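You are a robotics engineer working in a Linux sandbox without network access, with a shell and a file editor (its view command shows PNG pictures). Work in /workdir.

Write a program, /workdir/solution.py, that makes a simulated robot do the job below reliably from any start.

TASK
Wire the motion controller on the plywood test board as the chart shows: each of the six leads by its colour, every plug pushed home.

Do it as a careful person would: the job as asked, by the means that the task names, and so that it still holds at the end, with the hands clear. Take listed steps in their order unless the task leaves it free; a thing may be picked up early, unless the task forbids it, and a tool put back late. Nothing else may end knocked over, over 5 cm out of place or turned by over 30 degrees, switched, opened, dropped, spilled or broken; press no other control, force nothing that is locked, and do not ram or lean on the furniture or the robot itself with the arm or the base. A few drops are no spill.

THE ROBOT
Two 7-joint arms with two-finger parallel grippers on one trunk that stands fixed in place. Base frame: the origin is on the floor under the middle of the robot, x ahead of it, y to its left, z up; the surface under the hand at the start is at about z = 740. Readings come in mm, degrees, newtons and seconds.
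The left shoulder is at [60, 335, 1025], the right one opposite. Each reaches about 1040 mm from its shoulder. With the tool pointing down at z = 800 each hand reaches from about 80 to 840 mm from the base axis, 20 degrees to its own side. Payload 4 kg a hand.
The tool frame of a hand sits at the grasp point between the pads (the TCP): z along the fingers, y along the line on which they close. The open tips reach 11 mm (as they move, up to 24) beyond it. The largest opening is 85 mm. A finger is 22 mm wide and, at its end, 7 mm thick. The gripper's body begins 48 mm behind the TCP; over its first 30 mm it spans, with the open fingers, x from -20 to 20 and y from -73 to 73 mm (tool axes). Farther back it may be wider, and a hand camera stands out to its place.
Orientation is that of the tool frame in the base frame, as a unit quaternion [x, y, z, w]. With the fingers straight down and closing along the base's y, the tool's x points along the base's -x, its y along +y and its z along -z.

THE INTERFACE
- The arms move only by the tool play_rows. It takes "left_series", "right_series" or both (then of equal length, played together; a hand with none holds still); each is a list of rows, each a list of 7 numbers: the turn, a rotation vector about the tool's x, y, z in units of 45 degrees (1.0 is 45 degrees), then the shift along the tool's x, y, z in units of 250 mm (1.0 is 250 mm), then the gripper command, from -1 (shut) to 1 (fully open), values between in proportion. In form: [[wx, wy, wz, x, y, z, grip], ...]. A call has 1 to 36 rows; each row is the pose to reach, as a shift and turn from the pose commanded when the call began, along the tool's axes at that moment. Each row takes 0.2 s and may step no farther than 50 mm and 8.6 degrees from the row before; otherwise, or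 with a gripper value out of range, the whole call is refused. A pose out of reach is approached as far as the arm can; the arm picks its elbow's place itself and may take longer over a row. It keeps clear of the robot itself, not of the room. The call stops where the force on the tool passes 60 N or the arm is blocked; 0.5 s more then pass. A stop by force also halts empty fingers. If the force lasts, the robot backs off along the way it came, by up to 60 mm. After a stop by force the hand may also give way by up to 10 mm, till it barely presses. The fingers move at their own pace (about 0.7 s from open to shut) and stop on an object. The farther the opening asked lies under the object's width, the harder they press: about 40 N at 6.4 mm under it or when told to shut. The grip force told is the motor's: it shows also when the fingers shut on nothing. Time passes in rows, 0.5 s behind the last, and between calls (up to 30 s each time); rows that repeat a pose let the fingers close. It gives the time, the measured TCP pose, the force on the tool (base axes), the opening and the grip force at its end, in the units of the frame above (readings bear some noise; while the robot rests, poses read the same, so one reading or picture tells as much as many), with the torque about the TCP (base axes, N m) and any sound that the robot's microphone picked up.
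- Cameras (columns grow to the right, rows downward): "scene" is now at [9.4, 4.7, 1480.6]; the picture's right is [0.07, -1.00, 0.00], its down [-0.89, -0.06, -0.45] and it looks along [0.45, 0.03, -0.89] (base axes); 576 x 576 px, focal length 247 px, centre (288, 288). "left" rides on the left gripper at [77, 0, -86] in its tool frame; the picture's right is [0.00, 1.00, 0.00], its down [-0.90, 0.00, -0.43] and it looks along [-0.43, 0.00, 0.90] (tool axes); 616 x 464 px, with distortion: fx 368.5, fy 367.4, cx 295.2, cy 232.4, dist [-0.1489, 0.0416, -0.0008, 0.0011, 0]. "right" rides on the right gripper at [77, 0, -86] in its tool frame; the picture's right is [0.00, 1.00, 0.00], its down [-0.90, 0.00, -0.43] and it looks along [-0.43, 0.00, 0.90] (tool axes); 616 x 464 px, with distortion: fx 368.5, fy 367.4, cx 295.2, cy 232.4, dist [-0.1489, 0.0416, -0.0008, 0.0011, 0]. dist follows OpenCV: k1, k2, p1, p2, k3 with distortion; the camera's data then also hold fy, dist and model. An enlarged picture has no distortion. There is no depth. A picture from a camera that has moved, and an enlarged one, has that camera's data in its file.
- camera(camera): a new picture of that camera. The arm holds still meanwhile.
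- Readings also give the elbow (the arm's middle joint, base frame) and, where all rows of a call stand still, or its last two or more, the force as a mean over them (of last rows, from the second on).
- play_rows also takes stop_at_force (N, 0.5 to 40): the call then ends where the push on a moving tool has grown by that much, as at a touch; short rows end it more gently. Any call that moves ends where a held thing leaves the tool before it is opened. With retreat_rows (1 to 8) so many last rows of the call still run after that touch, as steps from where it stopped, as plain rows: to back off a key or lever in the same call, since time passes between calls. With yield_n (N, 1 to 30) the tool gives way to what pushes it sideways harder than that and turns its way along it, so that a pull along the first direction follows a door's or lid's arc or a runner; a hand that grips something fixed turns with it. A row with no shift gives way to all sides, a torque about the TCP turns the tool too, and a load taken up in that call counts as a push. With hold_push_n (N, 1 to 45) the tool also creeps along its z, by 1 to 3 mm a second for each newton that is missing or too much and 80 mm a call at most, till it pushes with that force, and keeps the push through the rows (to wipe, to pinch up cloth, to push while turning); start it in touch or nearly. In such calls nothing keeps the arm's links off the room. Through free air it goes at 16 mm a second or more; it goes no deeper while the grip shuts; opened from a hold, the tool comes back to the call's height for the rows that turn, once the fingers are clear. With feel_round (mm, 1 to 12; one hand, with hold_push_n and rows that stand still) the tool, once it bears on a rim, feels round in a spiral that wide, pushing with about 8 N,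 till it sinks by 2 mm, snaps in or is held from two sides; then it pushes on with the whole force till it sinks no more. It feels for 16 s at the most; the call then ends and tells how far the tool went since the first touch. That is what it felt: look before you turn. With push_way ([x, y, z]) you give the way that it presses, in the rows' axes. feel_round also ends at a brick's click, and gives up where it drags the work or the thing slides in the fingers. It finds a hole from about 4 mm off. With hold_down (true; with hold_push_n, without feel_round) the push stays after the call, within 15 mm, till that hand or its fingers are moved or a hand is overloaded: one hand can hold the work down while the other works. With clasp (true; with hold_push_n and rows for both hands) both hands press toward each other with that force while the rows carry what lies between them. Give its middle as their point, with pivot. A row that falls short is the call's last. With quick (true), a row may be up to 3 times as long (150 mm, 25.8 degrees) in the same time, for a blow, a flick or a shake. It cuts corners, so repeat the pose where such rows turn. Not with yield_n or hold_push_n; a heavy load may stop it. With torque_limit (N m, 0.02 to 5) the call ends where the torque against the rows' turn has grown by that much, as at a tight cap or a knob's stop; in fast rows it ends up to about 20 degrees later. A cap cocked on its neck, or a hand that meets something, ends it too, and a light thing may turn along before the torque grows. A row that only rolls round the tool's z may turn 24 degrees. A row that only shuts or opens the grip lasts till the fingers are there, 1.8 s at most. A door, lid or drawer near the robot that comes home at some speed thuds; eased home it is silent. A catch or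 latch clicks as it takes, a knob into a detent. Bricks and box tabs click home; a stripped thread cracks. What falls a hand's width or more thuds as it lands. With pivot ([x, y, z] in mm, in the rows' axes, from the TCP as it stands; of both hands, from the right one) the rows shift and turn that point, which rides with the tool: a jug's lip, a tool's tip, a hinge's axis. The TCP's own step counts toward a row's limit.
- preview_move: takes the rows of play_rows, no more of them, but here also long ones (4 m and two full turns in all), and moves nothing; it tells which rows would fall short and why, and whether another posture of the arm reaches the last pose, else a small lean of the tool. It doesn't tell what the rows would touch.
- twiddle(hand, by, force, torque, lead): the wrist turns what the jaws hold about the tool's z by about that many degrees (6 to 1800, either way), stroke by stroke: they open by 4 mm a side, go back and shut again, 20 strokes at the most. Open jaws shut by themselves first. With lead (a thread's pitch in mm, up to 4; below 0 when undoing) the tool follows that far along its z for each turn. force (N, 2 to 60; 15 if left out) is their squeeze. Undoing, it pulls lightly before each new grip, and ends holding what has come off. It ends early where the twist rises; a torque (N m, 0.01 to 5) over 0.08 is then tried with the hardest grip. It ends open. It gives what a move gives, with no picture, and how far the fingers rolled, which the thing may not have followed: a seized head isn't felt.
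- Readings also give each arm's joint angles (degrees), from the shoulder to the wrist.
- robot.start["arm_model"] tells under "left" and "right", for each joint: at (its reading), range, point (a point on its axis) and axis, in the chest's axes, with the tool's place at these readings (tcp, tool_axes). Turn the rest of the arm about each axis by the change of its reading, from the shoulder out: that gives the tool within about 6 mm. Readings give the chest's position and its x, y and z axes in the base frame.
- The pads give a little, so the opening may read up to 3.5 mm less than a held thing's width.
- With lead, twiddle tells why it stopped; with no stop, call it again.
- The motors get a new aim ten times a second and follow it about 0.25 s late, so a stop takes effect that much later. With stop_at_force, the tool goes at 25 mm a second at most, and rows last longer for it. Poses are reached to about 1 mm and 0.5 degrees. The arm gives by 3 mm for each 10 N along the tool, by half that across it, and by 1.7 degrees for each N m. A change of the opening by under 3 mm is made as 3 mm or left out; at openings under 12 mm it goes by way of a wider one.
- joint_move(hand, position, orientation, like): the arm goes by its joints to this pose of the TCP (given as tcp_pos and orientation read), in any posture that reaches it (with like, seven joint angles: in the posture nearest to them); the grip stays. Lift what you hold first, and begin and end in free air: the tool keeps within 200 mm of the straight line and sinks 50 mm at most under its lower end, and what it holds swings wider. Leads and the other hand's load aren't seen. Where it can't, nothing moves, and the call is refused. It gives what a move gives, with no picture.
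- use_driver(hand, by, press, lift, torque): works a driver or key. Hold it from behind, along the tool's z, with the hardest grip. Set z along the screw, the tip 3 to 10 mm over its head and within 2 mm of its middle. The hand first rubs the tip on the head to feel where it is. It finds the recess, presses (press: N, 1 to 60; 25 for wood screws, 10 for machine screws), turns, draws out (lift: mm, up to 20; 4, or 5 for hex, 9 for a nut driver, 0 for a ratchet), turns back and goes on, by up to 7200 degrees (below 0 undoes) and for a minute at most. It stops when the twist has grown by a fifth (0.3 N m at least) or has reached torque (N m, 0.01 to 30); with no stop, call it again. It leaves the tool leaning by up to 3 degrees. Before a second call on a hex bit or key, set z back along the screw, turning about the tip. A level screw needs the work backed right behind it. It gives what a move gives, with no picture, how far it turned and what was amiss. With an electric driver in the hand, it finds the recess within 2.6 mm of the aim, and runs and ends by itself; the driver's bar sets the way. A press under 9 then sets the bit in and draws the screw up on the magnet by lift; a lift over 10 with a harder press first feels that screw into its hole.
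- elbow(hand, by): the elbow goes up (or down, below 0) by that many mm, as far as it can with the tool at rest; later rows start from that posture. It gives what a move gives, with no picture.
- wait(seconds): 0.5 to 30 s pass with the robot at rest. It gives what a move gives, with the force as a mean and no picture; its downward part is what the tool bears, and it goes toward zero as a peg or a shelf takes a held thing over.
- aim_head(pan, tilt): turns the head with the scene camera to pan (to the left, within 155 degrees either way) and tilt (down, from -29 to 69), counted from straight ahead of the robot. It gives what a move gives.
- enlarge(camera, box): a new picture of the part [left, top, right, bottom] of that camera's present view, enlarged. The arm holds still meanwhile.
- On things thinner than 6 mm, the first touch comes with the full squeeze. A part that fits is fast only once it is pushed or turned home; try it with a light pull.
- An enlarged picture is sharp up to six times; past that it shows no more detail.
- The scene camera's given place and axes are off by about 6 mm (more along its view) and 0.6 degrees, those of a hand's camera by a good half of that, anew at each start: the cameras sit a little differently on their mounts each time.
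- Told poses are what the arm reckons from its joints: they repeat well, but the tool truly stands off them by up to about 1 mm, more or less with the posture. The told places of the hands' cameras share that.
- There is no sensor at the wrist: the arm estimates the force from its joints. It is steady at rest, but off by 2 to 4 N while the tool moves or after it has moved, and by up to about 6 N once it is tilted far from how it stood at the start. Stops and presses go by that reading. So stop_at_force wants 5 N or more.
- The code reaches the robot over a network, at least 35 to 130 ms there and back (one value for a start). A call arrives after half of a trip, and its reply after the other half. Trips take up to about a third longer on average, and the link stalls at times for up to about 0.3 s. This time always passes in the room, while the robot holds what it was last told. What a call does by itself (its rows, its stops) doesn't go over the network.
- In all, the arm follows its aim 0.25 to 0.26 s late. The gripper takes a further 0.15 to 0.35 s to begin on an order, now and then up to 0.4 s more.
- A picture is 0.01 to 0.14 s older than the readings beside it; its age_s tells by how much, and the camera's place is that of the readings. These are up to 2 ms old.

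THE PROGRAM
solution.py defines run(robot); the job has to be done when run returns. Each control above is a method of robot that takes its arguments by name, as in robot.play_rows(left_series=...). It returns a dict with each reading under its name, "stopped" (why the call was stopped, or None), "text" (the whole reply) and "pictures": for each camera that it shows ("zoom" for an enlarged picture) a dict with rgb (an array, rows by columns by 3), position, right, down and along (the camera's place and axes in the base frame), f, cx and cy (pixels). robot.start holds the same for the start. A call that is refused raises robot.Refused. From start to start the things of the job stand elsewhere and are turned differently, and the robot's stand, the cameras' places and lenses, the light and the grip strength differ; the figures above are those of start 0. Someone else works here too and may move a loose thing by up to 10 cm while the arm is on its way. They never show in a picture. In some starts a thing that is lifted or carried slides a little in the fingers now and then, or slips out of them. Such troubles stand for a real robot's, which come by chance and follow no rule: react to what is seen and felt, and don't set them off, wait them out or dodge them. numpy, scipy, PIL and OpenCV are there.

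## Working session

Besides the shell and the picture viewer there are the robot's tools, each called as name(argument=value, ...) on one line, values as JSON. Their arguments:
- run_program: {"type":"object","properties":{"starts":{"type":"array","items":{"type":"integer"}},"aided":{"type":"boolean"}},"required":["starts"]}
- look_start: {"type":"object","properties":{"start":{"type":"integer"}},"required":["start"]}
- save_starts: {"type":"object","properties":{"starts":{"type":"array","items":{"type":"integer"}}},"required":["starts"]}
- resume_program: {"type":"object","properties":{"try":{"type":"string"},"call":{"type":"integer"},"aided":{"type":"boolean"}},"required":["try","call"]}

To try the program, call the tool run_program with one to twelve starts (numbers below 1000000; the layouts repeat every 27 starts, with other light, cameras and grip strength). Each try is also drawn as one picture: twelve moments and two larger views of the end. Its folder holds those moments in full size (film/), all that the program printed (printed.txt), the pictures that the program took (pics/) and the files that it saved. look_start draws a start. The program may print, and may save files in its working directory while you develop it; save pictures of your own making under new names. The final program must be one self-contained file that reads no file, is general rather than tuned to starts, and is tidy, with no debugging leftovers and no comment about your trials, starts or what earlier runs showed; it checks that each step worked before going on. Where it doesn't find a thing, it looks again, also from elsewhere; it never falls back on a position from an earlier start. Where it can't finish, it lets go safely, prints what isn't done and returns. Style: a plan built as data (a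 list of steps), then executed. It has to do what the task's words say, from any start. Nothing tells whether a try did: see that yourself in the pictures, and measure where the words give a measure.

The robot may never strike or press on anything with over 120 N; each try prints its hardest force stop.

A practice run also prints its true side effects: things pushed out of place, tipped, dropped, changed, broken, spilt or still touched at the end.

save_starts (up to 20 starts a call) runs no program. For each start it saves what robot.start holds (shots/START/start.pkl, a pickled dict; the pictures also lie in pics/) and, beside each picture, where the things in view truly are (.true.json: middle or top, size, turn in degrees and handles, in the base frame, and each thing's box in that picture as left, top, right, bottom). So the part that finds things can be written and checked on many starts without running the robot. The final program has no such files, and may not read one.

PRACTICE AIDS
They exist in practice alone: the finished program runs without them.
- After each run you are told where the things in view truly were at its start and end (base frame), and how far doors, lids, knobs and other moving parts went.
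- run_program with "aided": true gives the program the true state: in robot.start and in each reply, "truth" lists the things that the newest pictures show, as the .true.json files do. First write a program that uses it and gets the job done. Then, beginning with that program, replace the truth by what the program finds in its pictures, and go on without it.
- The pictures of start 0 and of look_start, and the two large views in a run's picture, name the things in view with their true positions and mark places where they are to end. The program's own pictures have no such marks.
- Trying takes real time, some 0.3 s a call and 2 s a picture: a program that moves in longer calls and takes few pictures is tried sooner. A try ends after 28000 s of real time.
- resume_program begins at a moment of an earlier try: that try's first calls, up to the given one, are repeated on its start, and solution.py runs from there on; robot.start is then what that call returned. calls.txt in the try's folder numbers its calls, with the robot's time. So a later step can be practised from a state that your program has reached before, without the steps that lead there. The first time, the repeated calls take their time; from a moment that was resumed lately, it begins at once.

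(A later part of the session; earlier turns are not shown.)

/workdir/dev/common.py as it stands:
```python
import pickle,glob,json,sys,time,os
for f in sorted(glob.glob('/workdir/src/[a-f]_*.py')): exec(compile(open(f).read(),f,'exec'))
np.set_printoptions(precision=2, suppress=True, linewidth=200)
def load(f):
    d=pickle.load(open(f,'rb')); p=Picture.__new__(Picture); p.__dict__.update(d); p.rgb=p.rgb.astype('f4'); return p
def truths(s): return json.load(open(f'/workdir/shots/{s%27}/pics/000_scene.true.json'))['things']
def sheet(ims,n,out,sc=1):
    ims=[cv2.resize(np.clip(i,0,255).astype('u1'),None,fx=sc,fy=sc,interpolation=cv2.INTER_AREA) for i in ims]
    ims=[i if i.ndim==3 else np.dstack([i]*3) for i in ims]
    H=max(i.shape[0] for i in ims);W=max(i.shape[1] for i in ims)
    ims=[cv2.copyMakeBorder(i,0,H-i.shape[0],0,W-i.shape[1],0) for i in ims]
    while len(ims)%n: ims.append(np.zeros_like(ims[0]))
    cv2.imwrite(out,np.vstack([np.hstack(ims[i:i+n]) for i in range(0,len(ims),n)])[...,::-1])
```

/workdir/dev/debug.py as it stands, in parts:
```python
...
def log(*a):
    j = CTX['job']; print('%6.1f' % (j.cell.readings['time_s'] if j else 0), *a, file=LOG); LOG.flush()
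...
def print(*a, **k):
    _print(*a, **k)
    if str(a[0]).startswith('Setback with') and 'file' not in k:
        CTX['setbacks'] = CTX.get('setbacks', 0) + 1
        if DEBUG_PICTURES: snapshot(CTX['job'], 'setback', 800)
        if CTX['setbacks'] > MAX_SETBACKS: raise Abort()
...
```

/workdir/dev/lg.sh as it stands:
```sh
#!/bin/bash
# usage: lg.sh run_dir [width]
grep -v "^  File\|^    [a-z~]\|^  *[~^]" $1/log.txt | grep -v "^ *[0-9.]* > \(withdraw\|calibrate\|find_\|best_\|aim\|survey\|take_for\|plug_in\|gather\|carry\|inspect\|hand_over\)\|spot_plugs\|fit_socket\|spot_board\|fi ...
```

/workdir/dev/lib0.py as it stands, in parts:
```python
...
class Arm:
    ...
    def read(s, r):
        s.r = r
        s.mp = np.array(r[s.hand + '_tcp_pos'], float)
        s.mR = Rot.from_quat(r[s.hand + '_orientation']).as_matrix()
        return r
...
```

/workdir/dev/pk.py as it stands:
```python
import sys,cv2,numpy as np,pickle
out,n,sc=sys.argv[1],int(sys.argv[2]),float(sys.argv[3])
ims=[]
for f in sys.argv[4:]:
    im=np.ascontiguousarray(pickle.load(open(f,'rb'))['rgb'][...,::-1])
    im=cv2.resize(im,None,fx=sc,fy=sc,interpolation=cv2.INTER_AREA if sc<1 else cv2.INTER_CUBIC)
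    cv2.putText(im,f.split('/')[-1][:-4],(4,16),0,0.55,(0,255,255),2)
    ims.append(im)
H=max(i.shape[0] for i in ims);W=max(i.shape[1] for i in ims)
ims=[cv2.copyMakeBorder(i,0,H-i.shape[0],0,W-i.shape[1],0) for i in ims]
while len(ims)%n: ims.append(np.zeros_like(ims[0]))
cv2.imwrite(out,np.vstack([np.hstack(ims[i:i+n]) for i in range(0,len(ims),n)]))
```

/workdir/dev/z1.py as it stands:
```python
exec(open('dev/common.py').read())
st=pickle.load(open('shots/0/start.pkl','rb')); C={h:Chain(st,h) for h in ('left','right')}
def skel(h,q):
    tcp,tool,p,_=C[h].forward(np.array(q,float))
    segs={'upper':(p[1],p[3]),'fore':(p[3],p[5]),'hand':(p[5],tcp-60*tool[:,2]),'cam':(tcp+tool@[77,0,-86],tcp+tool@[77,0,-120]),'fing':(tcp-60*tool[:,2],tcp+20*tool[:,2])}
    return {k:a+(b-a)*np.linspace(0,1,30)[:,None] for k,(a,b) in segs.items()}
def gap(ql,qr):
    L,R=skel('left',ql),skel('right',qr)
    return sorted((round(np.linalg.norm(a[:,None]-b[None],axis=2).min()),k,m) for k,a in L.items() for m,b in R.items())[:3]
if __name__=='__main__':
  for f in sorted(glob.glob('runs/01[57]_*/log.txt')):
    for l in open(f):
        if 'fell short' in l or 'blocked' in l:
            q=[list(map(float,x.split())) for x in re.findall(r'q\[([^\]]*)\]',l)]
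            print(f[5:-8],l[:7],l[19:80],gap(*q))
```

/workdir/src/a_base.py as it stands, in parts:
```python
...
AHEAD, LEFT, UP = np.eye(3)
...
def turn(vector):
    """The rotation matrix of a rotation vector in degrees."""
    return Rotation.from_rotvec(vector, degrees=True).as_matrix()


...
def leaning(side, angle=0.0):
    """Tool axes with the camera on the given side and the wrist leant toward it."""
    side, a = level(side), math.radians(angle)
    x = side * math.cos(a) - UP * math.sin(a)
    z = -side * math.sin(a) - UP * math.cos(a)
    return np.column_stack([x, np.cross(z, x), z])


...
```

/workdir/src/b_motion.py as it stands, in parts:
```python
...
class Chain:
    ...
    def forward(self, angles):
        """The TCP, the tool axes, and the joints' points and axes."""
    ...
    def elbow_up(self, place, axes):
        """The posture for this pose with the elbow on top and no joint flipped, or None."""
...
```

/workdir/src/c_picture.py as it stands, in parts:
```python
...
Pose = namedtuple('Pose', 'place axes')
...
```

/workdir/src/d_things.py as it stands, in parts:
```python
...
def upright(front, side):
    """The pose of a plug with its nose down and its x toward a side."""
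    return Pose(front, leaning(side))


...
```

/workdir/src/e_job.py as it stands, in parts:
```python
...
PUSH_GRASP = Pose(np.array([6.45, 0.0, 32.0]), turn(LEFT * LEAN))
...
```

```bash
cd /workdir && dev/lg.sh runs/017_start9 260 | sed -n 1,60p; grep -h "hold_push_n': 20" runs/017_*/log.txt | sed "s/.*hold_push_n': 20.0//; s/'stopped in row 3//; s/tool went since the first touch//" | cut -c1-210 | awk '{print}' | sed 's/  */ /g' | head -5
```

```text
 54.9 > pick_up white
 75.4 > reach_for_hanging right left white
 93.7 spot_hanging [9, 10] q 1.00 d [-5.6 -1.8 2.3] tilt [-2.1 1. ] 2 yaw 101 ERR [ 0.3 -0.8 -1.7] yaw -80.0 tilt 3
 98.0 fit_plug [9, 10, 11, 12] q 0.95 d [-0.1 0.3 0.4] tilt [-2. 1.1] 2 yaw 101 ERR [ 0.2 -0.5 -1.3] yaw -80.0 tilt 3
 102.2 INHAND taken left white pic14 w 11.9 [ 0.6 0.3 -1.1] yaw -79.0 tilt 3
 116.5 > reach_for_hanging left right white
 138.6 spot_hanging [17, 18] q 1.00 d [-4.5 1.4 -2.4] tilt [-1.7 2. ] 3 yaw -131 ERR [0.6 0.3 0.6] yaw 96.0 tilt 2
 143.4 fit_plug [17, 18, 19, 20] q 0.86 d [-0.1 0.1 0.1] tilt [-1.3 1.9] 2 yaw 126 ERR [0.5 0.4 0.7] yaw 96.0 tilt 2
 148.5 INHAND taken right white pic22 w 13.2 [-4.2 0.8 -0.1] yaw 114.0 tilt 2
 164.0 INHAND aimed left white pic25 w 11.9 [ 0.7 -0.1 -1.3] yaw -60.0 tilt 1
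 167.9 push 20.0, 'feel_round': 5} ['the left : [0.1, 0.7, -5.6]', 
 175.8 push 20.0, 'pivot': [6.45, 0.0, 32.0]} ['heard: snap']
 178.0 push 2} []
 198.2 INHAND aimed right white pic28 w 13.2 [-4.4 0.3 0.4] yaw 90.0 tilt 5
 215.7 push 20.0, 'feel_round': 5} ['the right : [5.4, 3.0, -1.4]']
 223.3 push 20.0, 'pivot': [6.45, 0.0, 32.0]} []
 225.5 push 2} []
 225.5 > unplug right
 236.8 INHAND aimed right white pic31 w 12.9 [-4.8 0.4 -0.7] yaw 90.0 tilt 8
 254.6 push 20.0, 'feel_round': 8} ['the right : [6.7, -1.9, -0.4]']
 262.2 push 20.0, 'pivot': [6.45, 0.0, 32.0]} []
 264.4 push 2} []
 264.4 > unplug right
 267.7 SETBACK in plug_in the white plug does not go into PROBE | l [480 340 1060] w30.0 F[-1 1 0] q[-6 16 -6 86 2 79 -90] | r [555 56 864] w12.9 F[2 0 1] q[46 42 -7 94 60 36 83]
 267.7 SNAP setback pic32
 267.7 > take_out left white
 283.7 INHAND taken left white pic33 w 12.5 [-0.1 0.2 1.8] yaw -61.0 tilt 2
 283.7 > unplug left
 287.8 ! play_rows {} ['heard: pop']
 294.1 > pick_up white
 305.6 > reach_for_hanging left right white
 317.0 spot_hanging [36, 37] q 0.58 d [-11.2 9.8 15.5] tilt [ 18.5 -33. ] 38 yaw 165 ERR [-1.2 1.1 1.3] yaw 112.0 tilt 41
 331.1 spot_hanging [39, 40] q 0.96 d [-0. -2.9 0.1] tilt [-25.2 -33.1] 42 yaw 148 ERR [ 0. -0. 0.4] yaw 53.0 tilt 41
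 344.5 spot_hanging [42, 43] q 0.98 d [ 0.3 -2.8 -0.4] tilt [-26.2 -31.9] 41 yaw 149 ERR [ 0.6 0.3 -0.1] yaw 53.0 tilt 41
 357.7 spot_hanging [45, 46] q 0.95 d [ 0.5 -2.6 -0.7] tilt [-25.6 -32.3] 41 yaw 150 ERR [ 0.7 0.4 -0.3] yaw 53.0 tilt 41
 372.0 spot_hanging [48, 49] q 0.35 d [-15.8 20.7 31.1] tilt [ 13.8 -26.5] 30 yaw -172 ERR [-14.8 16.9 32.7] yaw 53.0 tilt 41
 383.0 spot_hanging [51, 52] q 0.98 d [ 0.3 -3.6 -0.4] tilt [-27.5 -31.6] 42 yaw -127 ERR [ 0.6 -0.4 -0.1] yaw 53.0 tilt 41
 383.0 > put_down left
 411.7 SETBACK in reach_for_hanging the white plug does not hang free and square | l [481 340 1060] w30.0 F[-2 1 0] q[-7 16 -8 85 2 79 -91] | r [480 -290 1060] w85.1 F[2 -1 -1] q[10 15 6 86 -1 79 86]
 411.7 SNAP setback pic53
 411.7 > pick_up white
 434.5 > reach_for_hanging left right white
 453.9 spot_hanging [57, 58] q 0.67 d [35.9 28.9 43. ] tilt [ 26.3 -28.7] 39 yaw 130 ERR [0.6 0.9 0.7] yaw 128.0 tilt 41
 468.1 spot_hanging [60, 61] q 0.85 d [ 1.9 1. -0.6] tilt [ 25.1 -32.6] 41 yaw -141 ERR [1. 0.3 0.8] yaw 128.0 tilt 41
 481.6 spot_hanging [63, 64] q 0.81 d [1.4 1.1 0. ] tilt [ 24.5 -33.1] 41 yaw -140 ERR [0.4 0.5 1.4] yaw 128.0 tilt 41
 495.1 spot_hanging [66, 67] q 0.80 d [ 1.9 1.3 -0.4] tilt [ 25.4 -33.6] 42 yaw -131 ERR [0.9 0.6 0.9] yaw 128.0 tilt 41
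 522.0 spot_hanging [73, 74] q 0.79 d [ 3.1 1.6 -0.9] tilt [ 25.3 -34.8] 43 yaw -131 ERR [1.9 0.8 0.2] yaw 128.0 tilt 41
 522.0 > put_down left
 527.2 ! play_rows {} ['the right upper arm leant on something, up to 17 N', 'stopped in row 10 (right hand): the arm was blocked (upper arm on something outside); the commanded pose is now the measured one']
 548.2 SETBACK in reach_for_hanging the white plug does not hang free and square | l [480 340 1060] w30.0 F[-3 2 0] q[-7 16 -7 86 2 79 -91] | r [480 -290 1060] w85.1 F[0 -1 1] q[12 16 9 86 -2 79 87]
 548.2 SNAP setback pic75
 548.2 > pick_up white
 561.7 > reach_for_hanging left right white
 579.1 spot_hanging [79, 80] q 0.76 d [37.7 29.4 33.9] tilt [ 21.4 -33. ] 39 yaw 130 ERR [0.7 1.3 0.4] yaw 122.0 tilt 41
 592.9 spot_hanging [82, 83] q 0.76 d [ 1.6 1.1 -0.4] tilt [ 20.1 -36.7] 42 yaw -143 ERR [ 1.1 0.2 -0.1] yaw 122.0 tilt 41
 608.5 spot_hanging [85, 86] q 0.39 d [-31.1 16.6 37.8] tilt [6.2 5.5] 8 yaw 158 ERR [-21.3 11. 39.6] yaw 62.0 tilt 41
 620.8 spot_hanging [88, 89] q 0.52 d [-29.7 17.7 38.6] tilt [12.9 -0.4] 13 yaw -144 ERR [-21. 10.9 40.4] yaw 62.0 tilt 41
 620.8 > put_down left
 649.3 SETBACK in reach_for_hanging the white plug does not hang free and square | l [480 340 1060] w30.0 F[0 1 -2] q[-8 16 -8 86 2 79 -91] | r [480 -290 1060] w85.1 F[1 -1 -1] q[9 16 5 86 -1 79 86]
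 649.3 SNAP setback pic90
, 'feel_round': 5} ['the left : [-0.9, 2.3, -10.7]', 'heard: snap', (left hand): it sank and bears again, or is held from two sides; the commanded pose is now the measured one']
, 'feel_round': 5} ['the right : [-0.8, -0.5, -13.1]', 'heard: snap', (right hand): it sank and bears again, or is held from two sides; the commanded pose is now the measured one']
, 'feel_round': 5} ['the left : [-0.9, 4.9, -8.4]', (left hand): it sank and bears again, or is held from two sides; the commanded pose is now the measured one']
, 'pivot': [6.45, 0.0, 32.0]} ['heard: snap']
, 'feel_round': 5} ['the right : [-1.0, 0.4, -10.2]', 'heard: snap', (right hand): it sank and bears again, or is held from two sides; the commanded pose is now the measured one']
```

```bash
cd /workdir && cp -r src src_v3 && cat > dev/g1.py <<'E'
exec(open('dev/z1.py').read().split("if __name__")[0])
def post(h,place,axes):
    return C[h].elbow_up(place,axes)
for B in ([545,-30],[545,138],[628,-30],[628,138]):
  st_=np.array([B[0]-150,B[1],740.])
  for tilt,fw in ((30,0),(15,0),(10,0),(0,0),(20,20),(15,35)):
    out=[]
    ax=turn(np.cross(-LEFT,UP)*tilt)@turn(LEFT*fw)@leaning(-AHEAD,35)
    drop=ax@PUSH_GRASP.place+64*LEFT-283*UP
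    front=st_+50*UP
    qr=post('right',front-drop,ax)
    sq=upright(front,LEFT); tax=sq.axes@PUSH_GRASP.axes.T
    for back,aside in ((0,0),(50,-55),(110,0),(110,-80),(160,-80),(110,80)):
        p=front-tax@PUSH_GRASP.place-back*tax[:,2]+aside*AHEAD
        ql=post('left',p,tax)
        out.append(gap(ql,qr)[0][0] if ql is not None and qr is not None else None)
    print(B,tilt,fw,out, None if qr is None else np.round(qr))
E
python3 dev/g1.py; python3 dev/z1.py
```

```text
[545, -30] 30 0 [209, 201, 209, 213, 218, 225] [ 79.  15.  13.  96.  41.  82. 113.]
[545, -30] 15 0 [213, 220, 213, 227, 227, 228] [ 75.   6.  12. 102.  38.  72. 109.]
[545, -30] 10 0 [214, 221, 214, 228, 228, 229] [ 73.   2.  11. 105.  38.  68. 108.]
[545, -30] 0 0 [216, 223, 216, 230, 230, 231] [ 48.  -3. -10. 109.  34.  58. 108.]
[545, -30] 20 20 [212, 220, 212, 227, 228, 225] [ 58.  16.   6.  81.  22.  89. 128.]
[545, -30] 15 35 [212, 221, 213, 229, 229, 225] [ 43.  22.  -0.  70.  11.  98. 137.]
[545, 138] 30 0 [144, 139, 141, 154, 166, 137] [ 82.  37.  15.  61.  34.  95. 120.]
[545, 138] 15 0 [213, 208, 208, 216, 225, 208] [ 82.  27.  15.  74.  31.  81. 111.]
[545, 138] 10 0 [214, 221, 214, 228, 228, 229] [ 82.  23.  15.  78.  31.  76. 108.]
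[545, 138] 0 0 [216, 223, 216, 230, 230, 231] [ 81.  17.  14.  86.  31.  66. 103.]
[545, 138] 20 20 [171, 185, 190, 212, 228, 176] [ 67.  39.   8.  46.  18. 105. 126.]
[545, 138] 15 35 [212, 221, 213, 229, 229, 225] [ 56.  44.   3.  31.   8. 116. 129.]
[628, -30] 30 0 [186, 191, 210, 207, 218, 218] [ 68.  20.  12.  89.  42.  77. 122.]
[628, -30] 15 0 [213, 219, 213, 227, 227, 228] [ 62.  11.  11.  96.  37.  66. 119.]
[628, -30] 10 0 [214, 221, 214, 228, 228, 229] [ 59.   8.  10.  98.  36.  61. 119.]
[628, -30] 0 0 [216, 223, 216, 230, 230, 231] [ 53.   3.   7. 103.  31.  52. 120.]
[628, -30] 20 20 [212, 220, 212, 227, 227, 225] [ 49.  24.   4.  71.  23.  89. 137.]
[628, -30] 15 35 [213, 221, 213, 229, 229, 225] [ 37.  32.  -1.  55.  13. 103. 144.]
[628, 138] 30 0 [127, 140, 150, 155, 171, 136] [ 73.  41.  14.  53.  35.  93. 127.]
[628, 138] 15 0 [198, 207, 212, 222, 227, 206] [ 71.  31.  13.  66.  31.  78. 119.]
[628, 138] 10 0 [214, 221, 214, 228, 228, 229] [ 71.  28.  13.  71.  30.  73. 117.]
[628, 138] 0 0 [216, 223, 216, 230, 230, 231] [ 69.  22.  12.  80.  28.  62. 112.]
[628, 138] 20 20 [174, 200, 201, 225, 227, 186] [ 59.  48.   8.  28.  19. 110. 135.]
[628, 138] 15 35 [None, None, None, None, None, None] None
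015_start1  272.6   reach_for_hanging the left hand fell short of [460. 102. 910 [(69, 'fore', 'cam'), (81, 'hand', 'fing'), (92, 'hand', 'cam')]
015_start1  275.3   withdraw the left hand fell short of [ 477.  100. 1000.] | l [(83, 'fore', 'cam'), (88, 'hand', 'fing'), (95, 'hand', 'cam')]
015_start1  277.9   withdraw the left hand fell short of [ 477.  100. 1000.] | l [(83, 'fore', 'cam'), (88, 'hand', 'fing'), (95, 'hand', 'cam')]
015_start1  280.6   withdraw the left hand fell short of [ 477.  100. 1000.] | l [(83, 'fore', 'cam'), (88, 'hand', 'fing'), (95, 'hand', 'cam')]
015_start2  142.4   reach_for_hanging the left hand fell short of [410. 174. 851 [(107, 'hand', 'fing'), (122, 'fore', 'fing'), (122, 'fore', 'hand')]
015_start2  200.4   reach_for_hanging the left hand fell short of [335. 138. 850 [(71, 'fore', 'cam'), (71, 'hand', 'cam'), (87, 'hand', 'fing')]
015_start2  202.9   withdraw the left hand fell short of [ 332.  185. 1000.] | l [(69, 'hand', 'cam'), (70, 'fore', 'cam'), (82, 'hand', 'fing')]
015_start2  205.5   withdraw the left hand fell short of [ 332.  185. 1000.] | l [(69, 'hand', 'cam'), (70, 'fore', 'cam'), (82, 'hand', 'fing')]
015_start22  154.7   reach_for_hanging the left hand fell short of [382. 134. 850 [(78, 'fore', 'cam'), (81, 'hand', 'cam'), (87, 'hand', 'fing')]
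015_start3  366.6   reach_for_hanging the left hand fell short of [342.  25. 843 [(64, 'hand', 'cam'), (65, 'fore', 'cam'), (98, 'hand', 'fing')]
015_start5  337.8   reach_for_hanging the left hand fell short of [410. 149. 909 [(85, 'fore', 'cam'), (89, 'hand', 'fing'), (95, 'hand', 'cam')]
015_start5  340.8   withdraw the left hand fell short of [424. 148. 999.] | l [4 [(85, 'fore', 'cam'), (89, 'hand', 'fing'), (95, 'hand', 'cam')]
015_start5  343.6   withdraw the left hand fell short of [424. 148. 999.] | l [4 [(85, 'fore', 'cam'), (89, 'hand', 'fing'), (95, 'hand', 'cam')]
015_start5  346.4   withdraw the left hand fell short of [424. 148. 999.] | l [4 [(85, 'fore', 'cam'), (89, 'hand', 'fing'), (95, 'hand', 'cam')]
017_start1  323.0   reach_for_hanging the left hand fell short of [487.  79. 851 [(29, 'hand', 'fing'), (53, 'fore', 'fing'), (84, 'fore', 'hand')]
017_start1  543.0   reach_for_hanging the left hand fell short of [400.  57. 836 [(92, 'fore', 'hand'), (92, 'hand', 'hand'), (95, 'fore', 'fore')]
017_start19  465.1   reach_for_hanging the left hand fell short of [353.  18. 839 [(96, 'fore', 'hand'), (96, 'hand', 'hand'), (106, 'fore', 'fore')]Traceback (most recent call last):
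  File "/workdir/dev/z1.py", line 15, in <module>
    print(f[5:-8],l[:7],l[19:80],gap(*q))
                                 ~~~^^^^
TypeError: gap() missing 2 required positional arguments: 'ql' and 'qr'
```

```bash
cd /workdir && grep -h "SETBACK" runs/017_start{1,19,22,4,5,7}/log.txt | cut -c1-300 | sed 's/  */ /g'; dev/lg.sh runs/017_start1 220 | awk '$1>480 && $1<560'
```

```text
 323.0 SETBACK in reach_for_hanging the left hand fell short of [487. 79. 851.] | l [462 91 851] w84.9 F[0 1 -2] q[6 41 -40 97 32 53 -124] | r [493 56 1127] w12.9 F[6 -3 -2] q[16 35 -8 59 -40 88 -41]
 324.6 SETBACK in withdraw joint_move was refused: it found no way there; nothing moved | l [462 91 851] w84.9 F[0 1 -2] q[6 41 -40 97 32 53 -124] | r [493 56 1127] w12.9 F[6 -3 -1] q[16 35 -8 59 -40 88 -41]
 543.0 SETBACK in reach_for_hanging the left hand fell short of [400. 57. 836.] | l [388 87 885] w84.9 F[0 0 0] q[27 23 -6 112 -6 42 -118] | r [448 -23 1100] w12.9 F[0 -2 -1] q[51 27 -21 80 52 91 112]
 465.1 SETBACK in reach_for_hanging the left hand fell short of [353. 18. 839.] | l [338 39 882] w85.2 F[0 -1 0] q[43 22 2 114 -9 39 -125] | r [397 -74 1096] w13.2 F[0 0 0] q[78 17 15 94 40 81 115]
 498.5 SETBACK in carry_to_station stopped in row 11 (left hand): the held thing left the tool; the commanded pose is now the measured one | l [459 18 929] w0.0 F[1 -2 -2] q[55 34 29 86 -18 65 -140] | r [344 -74 1040] w12.8 F[0 0 1] q[81 6 11 113 40 64 95]
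 498.5 SETBACK in gather the lead has slipped from the left hand | l [459 18 929] w0.0 F[1 -2 -2] q[55 34 29 86 -18 65 -140] | r [344 -74 1040] w12.8 F[0 0 1] q[81 6 11 113 40 64 95]
 737.7 SETBACK in carry_to_station stopped in row 6 (right hand): the arm was blocked; the commanded pose is now the measured one | l [486 31 990] w14.0 F[-6 -7 -9] q[8 24 -14 97 -32 51 -89] | r [344 -56 1027] w14.8 F[6 6 5] q[69 2 -4 125 55 50 77]
 741.4 SETBACK in carry_to_station stopped in row 5 (right hand): the arm was blocked; the commanded pose is now the measured one | l [486 30 990] w14.0 F[-8 -6 -5] q[8 24 -14 97 -32 50 -89] | r [342 -57 1026] w14.8 F[6 5 4] q[69 2 -5 125 55 50 77]
 70.9 SETBACK in pick_up the fingers met something over the white plug | l [480 339 1061] w30.0 F[-2 0 0] q[-6 16 -6 86 1 79 -90] | r [764 -136 778] w18.5 F[-1 0 3] q[25 72 36 37 -34 72 -117]
 100.5 SETBACK in pick_up the fingers met something over the white plug | l [480 339 1061] w30.0 F[0 0 0] q[-6 16 -6 86 1 79 -90] | r [762 -133 778] w18.5 F[0 -1 3] q[25 72 35 36 -33 73 -118]
 130.4 SETBACK in pick_up the fingers met something over the white plug | l [480 339 1061] w30.0 F[-1 0 1] q[-6 16 -6 86 1 79 -90] | r [764 -135 778] w19.5 F[0 0 2] q[26 72 36 36 -34 72 -118]
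 455.2 SETBACK in reach_for_hanging the left hand fell short of [459. 161. 866.] | l [420 160 866] w85.1 F[-1 2 -1] q[-1 26 -23 115 -2 36 -109] | r [451 80 1122] w13.2 F[0 0 2] q[60 40 -19 53 55 103 119]
 486.8 SETBACK in carry_to_station stopped in row 12 (right hand): the held thing left the tool; the commanded pose is now the measured one | l [543 187 1002] w11.9 F[1 2 1] q[-5 18 -4 105 -42 47 -92] | r [363 75 1002] w0.0 F[0 1 1] q[56 23 -24 99 51 62 77]
 335.7 SETBACK in reach_for_hanging the left hand fell short of [411. 157. 846.] | l [372 156 845] w84.8 F[0 -1 0] q[1 24 -22 126 -8 26 -103] | r [397 75 1098] w13.2 F[1 -1 0] q[62 38 -24 63 54 104 109]
 510.6 SETBACK in reach_for_hanging the left hand fell short of [407. 155. 845.] | l [368 156 845] w84.8 F[1 -1 1] q[3 24 -21 125 -6 28 -106] | r [396 75 1099] w13.2 F[1 1 0] q[61 38 -26 63 55 104 109]
 542.5 SETBACK in carry_to_station stopped in row 12 (right hand): the held thing left the tool; the commanded pose is now the measured one | l [494 186 1000] w12.0 F[2 -1 0] q[-5 12 -4 113 -44 45 -90] | r [312 74 1001] w0.0 F[0 0 1] q[57 23 -30 101 52 66 69]
 542.5 SETBACK in gather the lead has slipped from the right hand | l [494 186 1000] w12.0 F[2 -1 0] q[-5 12 -4 113 -44 45 -90] | r [312 74 1001] w0.0 F[0 0 1] q[57 23 -30 101 52 66 69]
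 609.4 SETBACK in reach_for_hanging the black plug does not hang free and square | l [481 340 1060] w30.0 F[-1 0 1] q[-7 16 -8 85 2 79 -90] | r [481 -290 1060] w85.2 F[0 0 1] q[9 16 5 86 -1 79 86]
 125.0 SETBACK in reach_for_hanging the left hand fell short of [338. 118. 871.] | l [338 126 882] w85.3 F[-1 2 -1] q[-49 57 -85 145 -78 -23 -42] | r [418 5 1137] w11.9 F[1 0 1] q[59 26 30 59 -13 98 -124]
 422.8 SETBACK in carry_to_station stopped in row 5 (right hand): the held thing left the tool; the commanded pose is now the measured one | l [504 143 1004] w11.9 F[0 1 0] q[-4 15 -9 109 -42 45 -98] | r [309 16 991] w0.0 F[0 -2 0] q[49 18 -36 110 52 64 69]
 422.8 SETBACK in gather the lead has slipped from the right hand | l [504 143 1004] w11.9 F[0 1 0] q[-4 15 -9 109 -42 45 -98] | r [309 16 991] w0.0 F[0 -2 0] q[49 18 -36 110 52 64 69]
 622.5 SETBACK in reach_for_hanging the yellow plug does not hang free and square | l [481 340 1060] w29.9 F[0 1 -1] q[-7 16 -7 85 2 79 -90] | r [480 -291 1061] w85.3 F[1 1 2] q[10 15 7 86 -2 79 87]
 622.5 SETBACK in find_lead the yellow lead is not to be seen | l [481 340 1060] w29.9 F[0 1 -1] q[-7 16 -7 85 2 79 -90] | r [480 -291 1061] w85.3 F[1 1 2] q[10 15 7 86 -2 79 87]
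 664.1 SETBACK in hand_over stopped in row 7 (left hand): the held thing left the tool; the commanded pose is now the measured one | l [408 150 856] w0.0 F[0 1 -1] q[11 26 -16 114 3 38 -117] | r [410 -97 1103] w15.3 F[-1 0 -2] q[66 15 2 96 45 82 114]
 664.1 SETBACK in gather the lead has slipped from the left hand | l [408 150 856] w0.0 F[0 1 -1] q[11 26 -16 114 3 38 -117] | r [410 -97 1103] w15.3 F[-1 0 -2] q[66 15 2 96 45 82 114]
 774.7 SETBACK in reach_for_hanging the green plug does not hang free and square | l [480 340 1059] w85.3 F[0 1 0] q[-7 16 -7 86 2 79 -90] | r [481 -290 1060] w30.0 F[2 -3 0] q[12 16 9 86 -2 79 87]
 944.4 SETBACK in reach_for_hanging the green plug does not hang free and square | l [480 340 1060] w30.0 F[-1 -1 0] q[-7 16 -8 86 2 79 -91] | r [480 -290 1060] w85.3 F[-1 -2 -1] q[12 16 10 86 -3 79 87]
1092.9 SETBACK in reach_for_hanging the green plug does not hang free and square | l [480 340 1060] w30.0 F[-2 0 1] q[-7 16 -7 85 2 79 -90] | r [480 -290 1060] w85.3 F[-1 -4 2] q[12 16 9 86 -2 79 88]
 502.7 spot_hanging [79, 80] q 0.96 d [ 9. 2. -4.8] tilt [ 3.8 -2.6] 5 yaw -160
 508.8 fit_plug [79, 80, 81, 82] q 0.89 d [-0.8 -0.1 0.3] tilt [ 3.1 -1.4] 3 yaw -165
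 526.6 > reach_for_hanging right left black
 539.1 spot_hanging [87, 88] q 1.00 d [ 3.4 -7.3 -19.4] tilt [-3. -3.7] 5 yaw 98
 543.0 SETBACK in reach_for_hanging the left hand fell short of [400. 57. 836.] | l [388 87 885] w84.9 F[0 0 0] q[27 23 -6 112 -6 42 -118] | r [448 -23 1100] w12.9 F[0 -2 -1] q[51 27 -21 80 52 91 112]
 543.0 SNAP setback pic89
 550.9 > pick_up black
 550.9 > reach_for_hanging right left black
```

```bash
cd /workdir && cat > dev/g2.py <<'E'
exec(open('dev/z1.py').read().split("if __name__")[0])
for ql,qr in (([27,23,-6,112,-6,42,-118],[51,27,-21,80,52,91,112]),([1,24,-22,126,-8,26,-103],[62,38,-24,63,54,104,109])):
  for h,q in (('left',ql),('right',qr)):
    tcp,tool,p,_=C[h].forward(np.array(q,float)); print(h,tcp,'z',tool[:,2],'x',tool[:,0],'elbow',p[3],'wrist',p[5])
  print(gap(ql,qr))
E
python3 dev/g2.py
```

```text
left [384.18  89.09 883.69] z [-0.01 -0.12 -0.99] x [ 0.    0.99 -0.12] elbow [ 208.36  260.46 1412.12] wrist [ 387.74  127.54 1190.77]
right [ 447.45  -20.45 1099.4 ] z [ 0.58 -0.4  -0.71] x [-0.82 -0.29 -0.5 ] elbow [ 183.31 -186.81 1400.57] wrist [ 268.75  104.6  1318.99]
[(92, 'fore', 'hand'), (92, 'hand', 'hand'), (95, 'fore', 'fore')]
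left [370.53 156.67 845.39] z [ 0.02 -0.23 -0.97] x [ 0.02  0.97 -0.23] elbow [ 228.99  332.9  1409.9 ] wrist [ 365.22  229.14 1146.24]
right [ 391.69   75.85 1095.04] z [ 0.57 -0.41 -0.71] x [-0.82 -0.3  -0.49] elbow [ 185.77 -105.9  1357.8 ] wrist [ 214.9   204.16 1314.29]
[(111, 'fore', 'fore'), (111, 'fore', 'hand'), (117, 'hand', 'hand')]
```

```bash
cd /workdir && grep -h "SNAP" runs/017_start22/log.txt runs/017_start4/log.txt runs/017_start19/log.txt| head -40 | tr '\n' ' '; ls runs/017_start22/film; sed -n 1,5p runs/017_start22/calls.txt
```

```text
  70.9     SNAP setback pic8  100.5     SNAP setback pic12  130.4     SNAP setback pic16  244.9     SNAP handed pic37  345.2     SNAP parked pic53  424.6     SNAP handed pic67  455.2     SNAP setback pic75  486.8     SNAP setback pic83  113.3     SNAP handed pic15  252.3     SNAP parked pic47  318.0     SNAP handed pic59  335.7     SNAP setback pic64  416.2     SNAP parked pic80  492.9     SNAP handed pic94  510.6     SNAP setback pic99  542.5     SNAP setback pic107  542.5     SNAP setback pic108  609.4     SNAP setback pic115  125.7     SNAP handed pic17  219.0     SNAP parked pic33  280.9     SNAP handed pic43  366.8     SNAP parked pic62  449.8     SNAP handed pic77  465.1     SNAP setback pic81  498.5     SNAP setback pic89  498.5     SNAP setback pic90  587.6     SNAP parked pic106  675.0     SNAP handed pic122  737.7     SNAP setback pic139  741.4     SNAP setback pic140 00_0s.png
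01_31s.png
02_56s.png
03_86s.png
04_106s.png
05_148s.png
06_176s.png
07_226s.png
08_269s.png
09_345s.png
10_405s.png
11_487s.png
1 12.9 s joint_move
2 16.5 s joint_move
3 17.7 s aim_head
4 17.8 s camera
5 19.7 s play_rows
```

```bash
cd /workdir && python3 dev/pk.py out/a.png 3 0.9 runs/017_start19/p139_scene.pkl runs/017_start22/p083_scene.pkl runs/017_start4/p107_scene.pkl; python3 -c "
import cv2;print(cv2.imread('/workdir/runs/017_start22/film/09_345s.png').shape)"
```

```text
(400, 640, 3)
```

View /workdir/out/a.png

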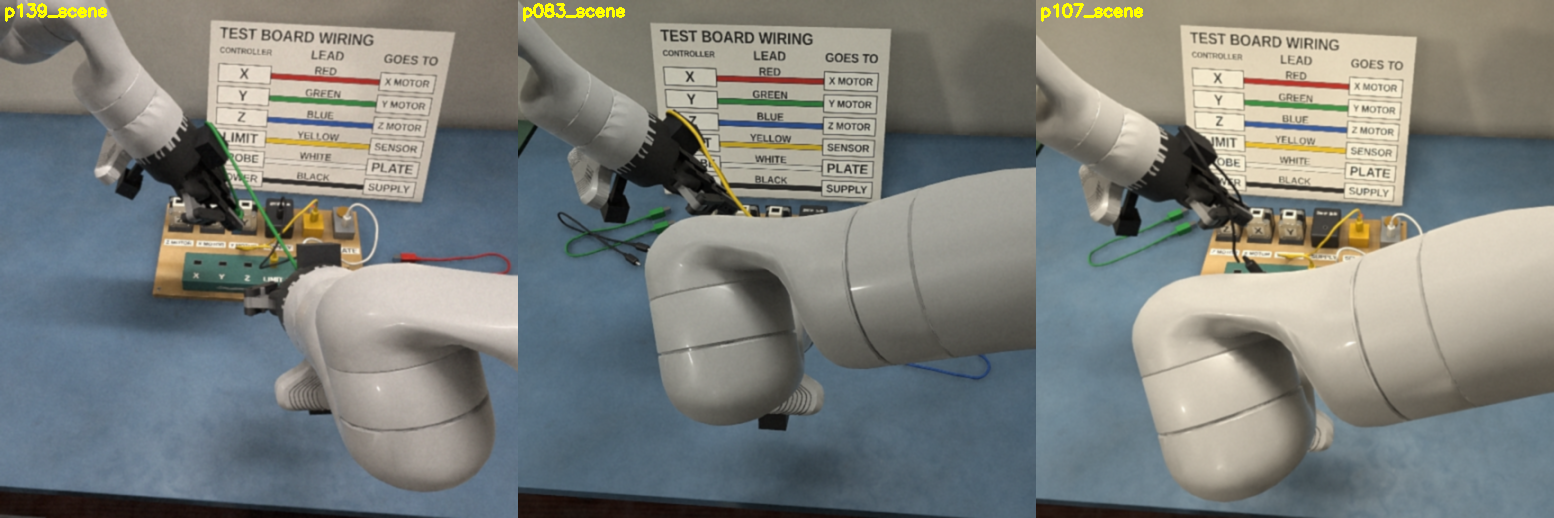

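```bash
cd /workdir && cat > dev/h1.py <<'E'
exec(open('dev/common.py').read())
np.set_printoptions(precision=1, suppress=True)
for d in sys.argv[1:]:
  for l in open(d+'/log.txt'):
    m=re.search(r'INHAND taken (\w+) (\w+) pic(\d+)',l)
    if not m: continue
    h,c,n=m.group(1),m.group(2),int(m.group(3)); out=[]
    try: ps=[pickle.load(open(f'{d}/p{k:03d}_{h}.pkl','rb')) for k in (n-2,n-1,n)]
    except Exception: continue
    place,axes=ps[2]['tool']; P=Pose(place+axes@PUSH_GRASP.place,axes@PUSH_GRASP.axes)
    for p in ps:
        for t in p['truth']:
            if t['name']==c+' plug' and np.linalg.norm(t['centre']-place)<60: out.append(f"{(t['centre']-(P.place-10.7*P.axes[:,2]))@P.axes} y{t['yaw']:.0f} t{t['tilt']}")
    print(d[-7:],h[0],c[:3],n,' | '.join(out))
E
python3 dev/h1.py runs/017_start{9,7,5,4,22,19,1} | sed 's/  */ /g'
```

```text
_start9 l whi 14 [ 0.6 0.3 -1.1] y-80 t3 | [ 0.6 0.3 -1.1] y-80 t3 | [ 0.6 0.3 -1.1] y-79 t3
_start9 r whi 22 [-0.6 0.2 0.1] y96 t2 | [-0.6 0.2 0.1] y96 t2 | [-4.2 0.8 -0.1] y114 t2
_start7 l whi 14 [-1.3 0. 0.2] y-86 t3 | [-1.3 0. 0.2] y-86 t3 | [-1.3 0. 0.2] y-84 t3
_start7 r whi 22 [-0.6 0.7 -0.3] y97 t5 | [-0.6 0.7 -0.3] y97 t5 | [ 0.5 -0.2 -0.3] y94 t5
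_start7 r yel 42 [ 0.4 -0.5 2. ] y-79 t3 | [ 0.4 -0.5 2. ] y-79 t3 | [ 0.4 -0.5 2. ] y-79 t3
_start7 l yel 50 [ 0.5 -0.5 -0. ] y95 t2 | [ 0.5 -0.5 -0. ] y95 t2 | [0.4 0.5 0. ] y97 t3
_start7 r gre 127 [-5.6 -1.1 1.9] y-97 t3 | [-5.6 -1.1 1.9] y-97 t3 | [-5.6 -1.1 1.9] y-94 t4
_start5 l whi 28 [0.1 2.9 0. ] y-82 t3 | [0.1 2.9 0. ] y-82 t3 | [ 0.5 -0.1 0.1] y-84 t4
_start5 r whi 43 [1.5 1.4 0.5] y98 t2 | [1.5 1.4 0.5] y98 t2 | [ 2.5 -0.5 -0.6] y94 t2
_start5 r yel 63 [1. 1.1 0.8] y-101 t3 | [1. 1.1 0.8] y-101 t3 | [-0.3 -0.8 0.7] y-97 t3
_start5 l yel 71 [1.8 1.6 0.4] y88 t6 | [7.9 0.7 0.1] y86 t7 | [-3.1 0.5 -0. ] y92 t5
_start4 l whi 14 [ 3. -0.3 1. ] y-81 t3 | [ 3. -0.3 1. ] y-81 t3 | [2.8 0.6 1. ] y-78 t3
_start4 r whi 38 [-0.8 0.7 -0.2] y94 t1 | [-0.8 0.7 -0.2] y94 t1 | [-0.7 -0.3 -0.2] y93 t2
_start4 r yel 58 [-0.2 0.1 -0.1] y-80 t3 | [-0.2 0.1 -0.1] y-80 t3 | [-0.2 0.1 -0.1] y-78 t4
_start4 l yel 71 [ 1. 0.4 -1.8] y96 t6 | [ 1. 0.4 -1.8] y96 t6 | [ 1. 0.4 -1.8] y89 t5
_start4 l bla 106 [ 0.8 -1.1 -3.2] y86 t6 | [ 0.8 -1.1 -3.2] y86 t6 | [ 1.8 0.9 -3.1] y89 t6
start22 l whi 36 [0.2 0.5 4.7] y-176 t3 | [-0.8 0.5 4.7] y-176 t3 | [-0.8 0.5 4.7] y-178 t3
start22 r whi 44 [1.5 0.8 0.3] y131 t13 | [1.5 0.8 0.3] y131 t13 | [ 0.8 -0.5 -0.7] y116 t13
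start22 r yel 66 [0.1 0.5 3.2] y-100 t3 | [0.1 0.5 3.2] y-100 t3 | [-0.9 -0.4 3.2] y-94 t3
start22 l yel 82 [1.1 0.6 1. ] y88 t5 | [1.1 0.6 1. ] y88 t5 | [ 0.1 -0.4 0.9] y91 t5
start19 l whi 16 [ 1.4 -1.1 0.1] y-81 t3 | [ 1.4 -1.1 0.1] y-81 t3 | [ 1.4 -1.1 0.1] y-80 t3
start19 r whi 24 [-1.9 -0.2 -0.1] y98 t5 | [-1.9 -0.2 -0.1] y98 t5 | [-2.1 0.8 -0.2] y98 t5
start19 r yel 42 [-0.9 -0.4 -1.6] y-79 t3 | [-0.9 -0.4 -1.6] y-79 t3 | [ 1.1 0.7 -1.6] y-89 t3
start19 l yel 53 [ 0.4 -1. -0.5] y98 t5 | [ 0.4 -1. -0.5] y98 t5 | [ 0.4 -1. -0.5] y90 t5
start19 r gre 121 [-1.8 0.8 -1.5] y-100 t3 | [-1.8 0.8 -1.5] y-100 t3 | [-1.9 -0.1 -1.5] y-99 t3
start19 l gre 138 [ 1.4 0.5 -0.2] y90 t8 | [ 0.4 0.5 -0.4] y89 t8 | [ 0.4 -0.5 -0.3] y89 t8
_start1 l whi 16 [ 1.7 -0.7 -0.1] y-81 t3 | [ 1.7 -0.7 -0.1] y-81 t3 | [1.6 0.3 0.9] y-81 t3
_start1 r whi 24 [-0.1 -1.2 -1.3] y95 t1 | [-0.1 -1.2 -1.3] y95 t1 | [-0.1 -0.2 -1.3] y93 t1
_start1 r yel 44 [-0.3 -1.3 1.8] y-100 t3 | [-0.3 -1.3 1.8] y-100 t3 | [-1.2 -0.2 1.8] y-94 t4
_start1 l yel 64 [ 1.7 -1.3 -1.8] y-130 t12 | [ 1.7 -1.3 -1.8] y-130 t12 | [-0.3 -0.5 -2.5] y-115 t14
_start1 r gre 122 [ 1.4 -1.7 0.6] y-99 t4 | [ 1.4 -1.7 0.6] y-99 t4 | [ 1.6 -0.8 0.6] y-99 t4
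_start1 l gre 130 [ 1.1 -0.2 -0.7] y86 t5 | [ 1.1 -0.2 -0.7] y86 t5 | [ 0.2 -0.2 -1.8] y85 t5
_start1 l red 155 [ 2.4 -1.1 -1.5] y-82 t4 | [ 2.4 -1.1 -1.5] y-82 t4 | [ 2.3 -0.2 -1.5] y-82 t3
_start1 r red 163 [-0.4 -1.8 1.5] y94 t2 | [-0.4 -1.8 1.5] y94 t2 | [-1.4 -0.8 1.5] y94 t2
_start1 l blu 190 [ 1.6 -0.4 -1.3] y-79 t4 | [ 1.6 -0.4 -1.3] y-79 t4 | [ 1.6 -0.4 -1.3] y-79 t3
_start1 r blu 198 [-0.3 -2.9 0.7] y95 t2 | [-0.3 -2.9 0.7] y95 t2 | [-0.5 -0.9 0.7] y95 t2
```

```bash
cd /workdir && dev/lg.sh runs/017_start7 200 | awk '$1>335 && $1<670' | cut -c1-190; dev/lg.sh runs/017_start22 200 | awk '$1>130 && $1<410'| cut -c1-190
```

```text
 337.4 push 20.0, 'feel_round': 5} ['the right : [-1.8, -0.2, -13.5]', 'heard: snap', 
 349.1 > pick_up black
 370.6 > reach_for_hanging left right black
 405.0 spot_hanging [67, 68] q 0.95 d [ 3.6 6.6 -9.6] tilt [3. 0.1] 3 yaw -137
 409.6 fit_plug [67, 68, 69, 70] q 0.70 d [ 2.1 0.1 -0.9] tilt [ 3.8 -0.5] 4 yaw -143
 428.0 > reach_for_hanging right left black
 438.6 spot_hanging [75, 76] q 1.00 d [ 1.1 -4.6 -22.7] tilt [ 6.4 -1.2] 6 yaw 94
 452.0 spot_hanging [78, 79] q 0.99 d [-0. 1. 0.9] tilt [7. 2.7] 8 yaw 123
 464.4 spot_hanging [81, 82] q 0.98 d [-0.3 -0.2 -0.1] tilt [6.7 2.6] 7 yaw 122
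 468.7 fit_plug [81, 82, 83, 84] q 0.91 d [-0. 0.8 0.6] tilt [7.2 2.6] 8 yaw 128
 491.3 push 20.0, 'feel_round': 5} ['the left : [-1.4, 1.5, -9.1]', 'heard: snap', 
 513.3 push 20.0, 'feel_round': 5} ['the right : [0.7, -0.3, -10.3]', 'heard: snap', 
 526.9 > pick_up green
 547.5 > reach_for_hanging left right green
 628.6 spot_hanging [117, 118] q 0.99 d [-10.4 -11.1 -17.3] tilt [ 0.4 -0.9] 1 yaw 174 ERR [-4.8 -2.1 3.5] yaw -101.0 tilt 2
 632.9 fit_plug [117, 118, 119, 120] q 0.50 d [ 4. 1.7 -3.8] tilt [-0.3 1.4] 1 yaw 170 ERR [-0.3 1.7 -0.3] yaw -101.0 tilt 2
 644.9 spot_hanging [122, 123] q 0.88 d [ 1.2 24.4 -4. ] tilt [3.6 1.2] 4 yaw 176 ERR [-2.8 -0.2 1.7] yaw -97.0 tilt 3
 649.3 fit_plug [122, 123, 124, 125] q 0.82 d [-0.5 0.9 0.3] tilt [ 4.5 -0.6] 5 yaw 176 ERR [-3.6 1.5 2. ] yaw -97.0 tilt 3
 652.8 INHAND taken right green pic127 w 15.3 [-5.6 -1.1 1.9] yaw -94.0 tilt 4
 664.1 ! play_rows {} ['stopped in row 7 (left hand): the held thing left the tool; the commanded pose is now the measured one']
 664.1 SETBACK in hand_over stopped in row 7 (left hand): the held thing left the tool; the commanded pose is now the measured one | l [408 150 856] w0.0 F[0 1 -1] q[11 26 -16 114 3 38 -117]
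 664.1 SNAP setback pic128
 664.1 SETBACK in gather the lead has slipped from the left hand | l [408 150 856] w0.0 F[0 1 -1] q[11 26 -16 114 3 38 -117] | r [410 -97 1103] w15.3 F[-1 0 -2] q[66 15 2 96 45 82 114]
 664.1 SNAP setback pic129
 130.4 ! play_rows {'stop_at_force': 8} ["stopped in row 5 (right hand): the force on the tool changed by as much as was asked; the commanded pose now lies on the row's line, as far along as
 130.4 SETBACK in pick_up the fingers met something over the white plug | l [480 339 1061] w30.0 F[-1 0 1] q[-6 16 -6 86 1 79 -90] | r [764 -135 778] w19.5 F[0 0 2] q[26 72 36 36 -34 72 -118
 130.4 SNAP setback pic16
 147.6 > pick_up white
 170.8 > reach_for_hanging right left white
 223.4 spot_hanging [31, 32] q 0.99 d [ 2.1 -26.6 -13. ] tilt [-2. 2.5] 3 yaw 79 ERR [ 0. -0.3 0.4] yaw -176.0 tilt 3
 227.6 fit_plug [31, 32, 33, 34] q 0.78 d [-0.3 1.4 1.3] tilt [-0.7 2.3] 2 yaw 92 ERR [-0.3 0.9 2.7] yaw -176.0 tilt 3
 232.1 INHAND taken left white pic36 w 12.9 [-0.8 0.5 4.7] yaw -178.0 tilt 3
 244.9 > reach_for_hanging left right white
 265.6 spot_hanging [39, 40] q 1.00 d [-0.6 13.9 -8.9] tilt [ 9.3 -8.4] 13 yaw -147 ERR [1.4 0.2 1.3] yaw 131.0 tilt 13
 270.5 fit_plug [39, 40, 41, 42] q 0.89 d [-1.3 -0.1 0.4] tilt [ 9.5 -8.8] 13 yaw -145 ERR [-0. 0. 1.6] yaw 131.0 tilt 13
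 274.4 INHAND taken right white pic44 w 12.9 [ 0.8 -0.5 -0.7] yaw 116.0 tilt 13
 290.1 INHAND aimed left white pic47 w 13.2 [-1.1 0. 3.7] yaw -150.0 tilt 2
 298.4 push 20.0, 'feel_round': 5} ['the left : [-1.6, 4.9, -8.2]', 
 305.9 push 20.0, 'pivot': [6.45, 0.0, 32.0]} ['heard: snap']
 308.1 push 2} []
 327.9 INHAND aimed right white pic50 w 12.9 [1.2 0.1 1.5] yaw 90.0 tilt 4
 332.8 push 20.0, 'feel_round': 5} ['the right : [-2.8, 0.0, -10.9]', 'heard: snap', 
 345.2 > pick_up yellow
 364.0 > reach_for_hanging left right yellow
 399.9 spot_hanging [61, 62] q 0.96 d [-3.6 0.4 -5.3] tilt [2.7 1.3] 3 yaw 176 ERR [ 2.1 -0.1 1.1] yaw -100.0 tilt 3
 404.6 fit_plug [61, 62, 63, 64] q 0.92 d [-0.6 -0.1 0.2] tilt [2.9 1.2] 3 yaw 176 ERR [ 1.5 -0.2 1.3] yaw -100.0 tilt 3
 408.4 INHAND taken right yellow pic66 w 13.2 [-0.9 -0.4 3.2] yaw -94.0 tilt 3
```

```bash
cd /workdir && sed -n '/pick_up white/,$p' runs/017_start22/log.txt | grep -v "spot_plugs" | head -32 | cut -c1-220 | sed 's/  */ /g'; ls runs/017_start22/p00*; python3 dev/pk.py out/a.png 3 0.9 runs/017_start22/p005_scene.pkl runs/017_start22/p006_right.pkl runs/017_start22/p007_right.pkl
```

```text
 55.8 > pick_up white
 55.8 > find_lead white
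 55.8 > withdraw left
 55.8 > withdraw right
 63.0 > best_grasp right white
 70.9 ! play_rows {'stop_at_force': 8} ["stopped in row 5 (right hand): the force on the tool changed by as much as was asked; the commanded pose now lies on the row's line, as far along as t"]
 70.9 SETBACK in pick_up the fingers met something over the white plug | l [480 339 1061] w30.0 F[-2 0 0] q[-6 16 -6 86 1 79 -90] | r [764 -136 778] w18.5 F[-1 0 3] q[25 72 36 37 -34 72 -117]
 70.9 SNAP setback pic8
 70.9 > gather white
 70.9 > withdraw left
 70.9 > withdraw right
 86.5 > pick_up white
 86.5 > find_lead white
 86.5 > withdraw left
 86.5 > withdraw right
 92.7 > best_grasp right white
 100.5 ! play_rows {'stop_at_force': 8} ["stopped in row 5 (right hand): the force on the tool changed by as much as was asked; the commanded pose now lies on the row's line, as far along as t"]
 100.5 SETBACK in pick_up the fingers met something over the white plug | l [480 339 1061] w30.0 F[0 0 0] q[-6 16 -6 86 1 79 -90] | r [762 -133 778] w18.5 F[0 -1 3] q[25 72 35 36 -33 73 -118]
 100.5 SNAP setback pic12
 100.5 > gather white
 100.5 > withdraw left
 100.5 > withdraw right
 116.1 > pick_up white
 116.1 > find_lead white
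 116.1 > withdraw left
 116.1 > withdraw right
 122.5 > best_grasp right white
 130.4 ! play_rows {'stop_at_force': 8} ["stopped in row 5 (right hand): the force on the tool changed by as much as was asked; the commanded pose now lies on the row's line, as far along as t"]
 130.4 SETBACK in pick_up the fingers met something over the white plug | l [480 339 1061] w30.0 F[-1 0 1] q[-6 16 -6 86 1 79 -90] | r [764 -135 778] w19.5 F[0 0 2] q[26 72 36 36 -34 72 -118]
 130.4 SNAP setback pic16
 130.4 > gather white
 130.4 > withdraw left
runs/017_start22/p001_scene.pkl
runs/017_start22/p002_left.pkl
runs/017_start22/p003_right.pkl
runs/017_start22/p004_right.pkl
runs/017_start22/p005_scene.pkl
runs/017_start22/p006_scene.pkl
runs/017_start22/p007_right.pkl
runs/017_start22/p008_scene.pkl
runs/017_start22/p009_scene.pklTraceback (most recent call last):
  File "/workdir/dev/pk.py", line 5, in <module>
    im=np.ascontiguousarray(pickle.load(open(f,'rb'))['rgb'][...,::-1])
                                        ~~~~^^^^^^^^
FileNotFoundError: [Errno 2] No such file or directory: 'runs/017_start22/p006_right.pkl'
```

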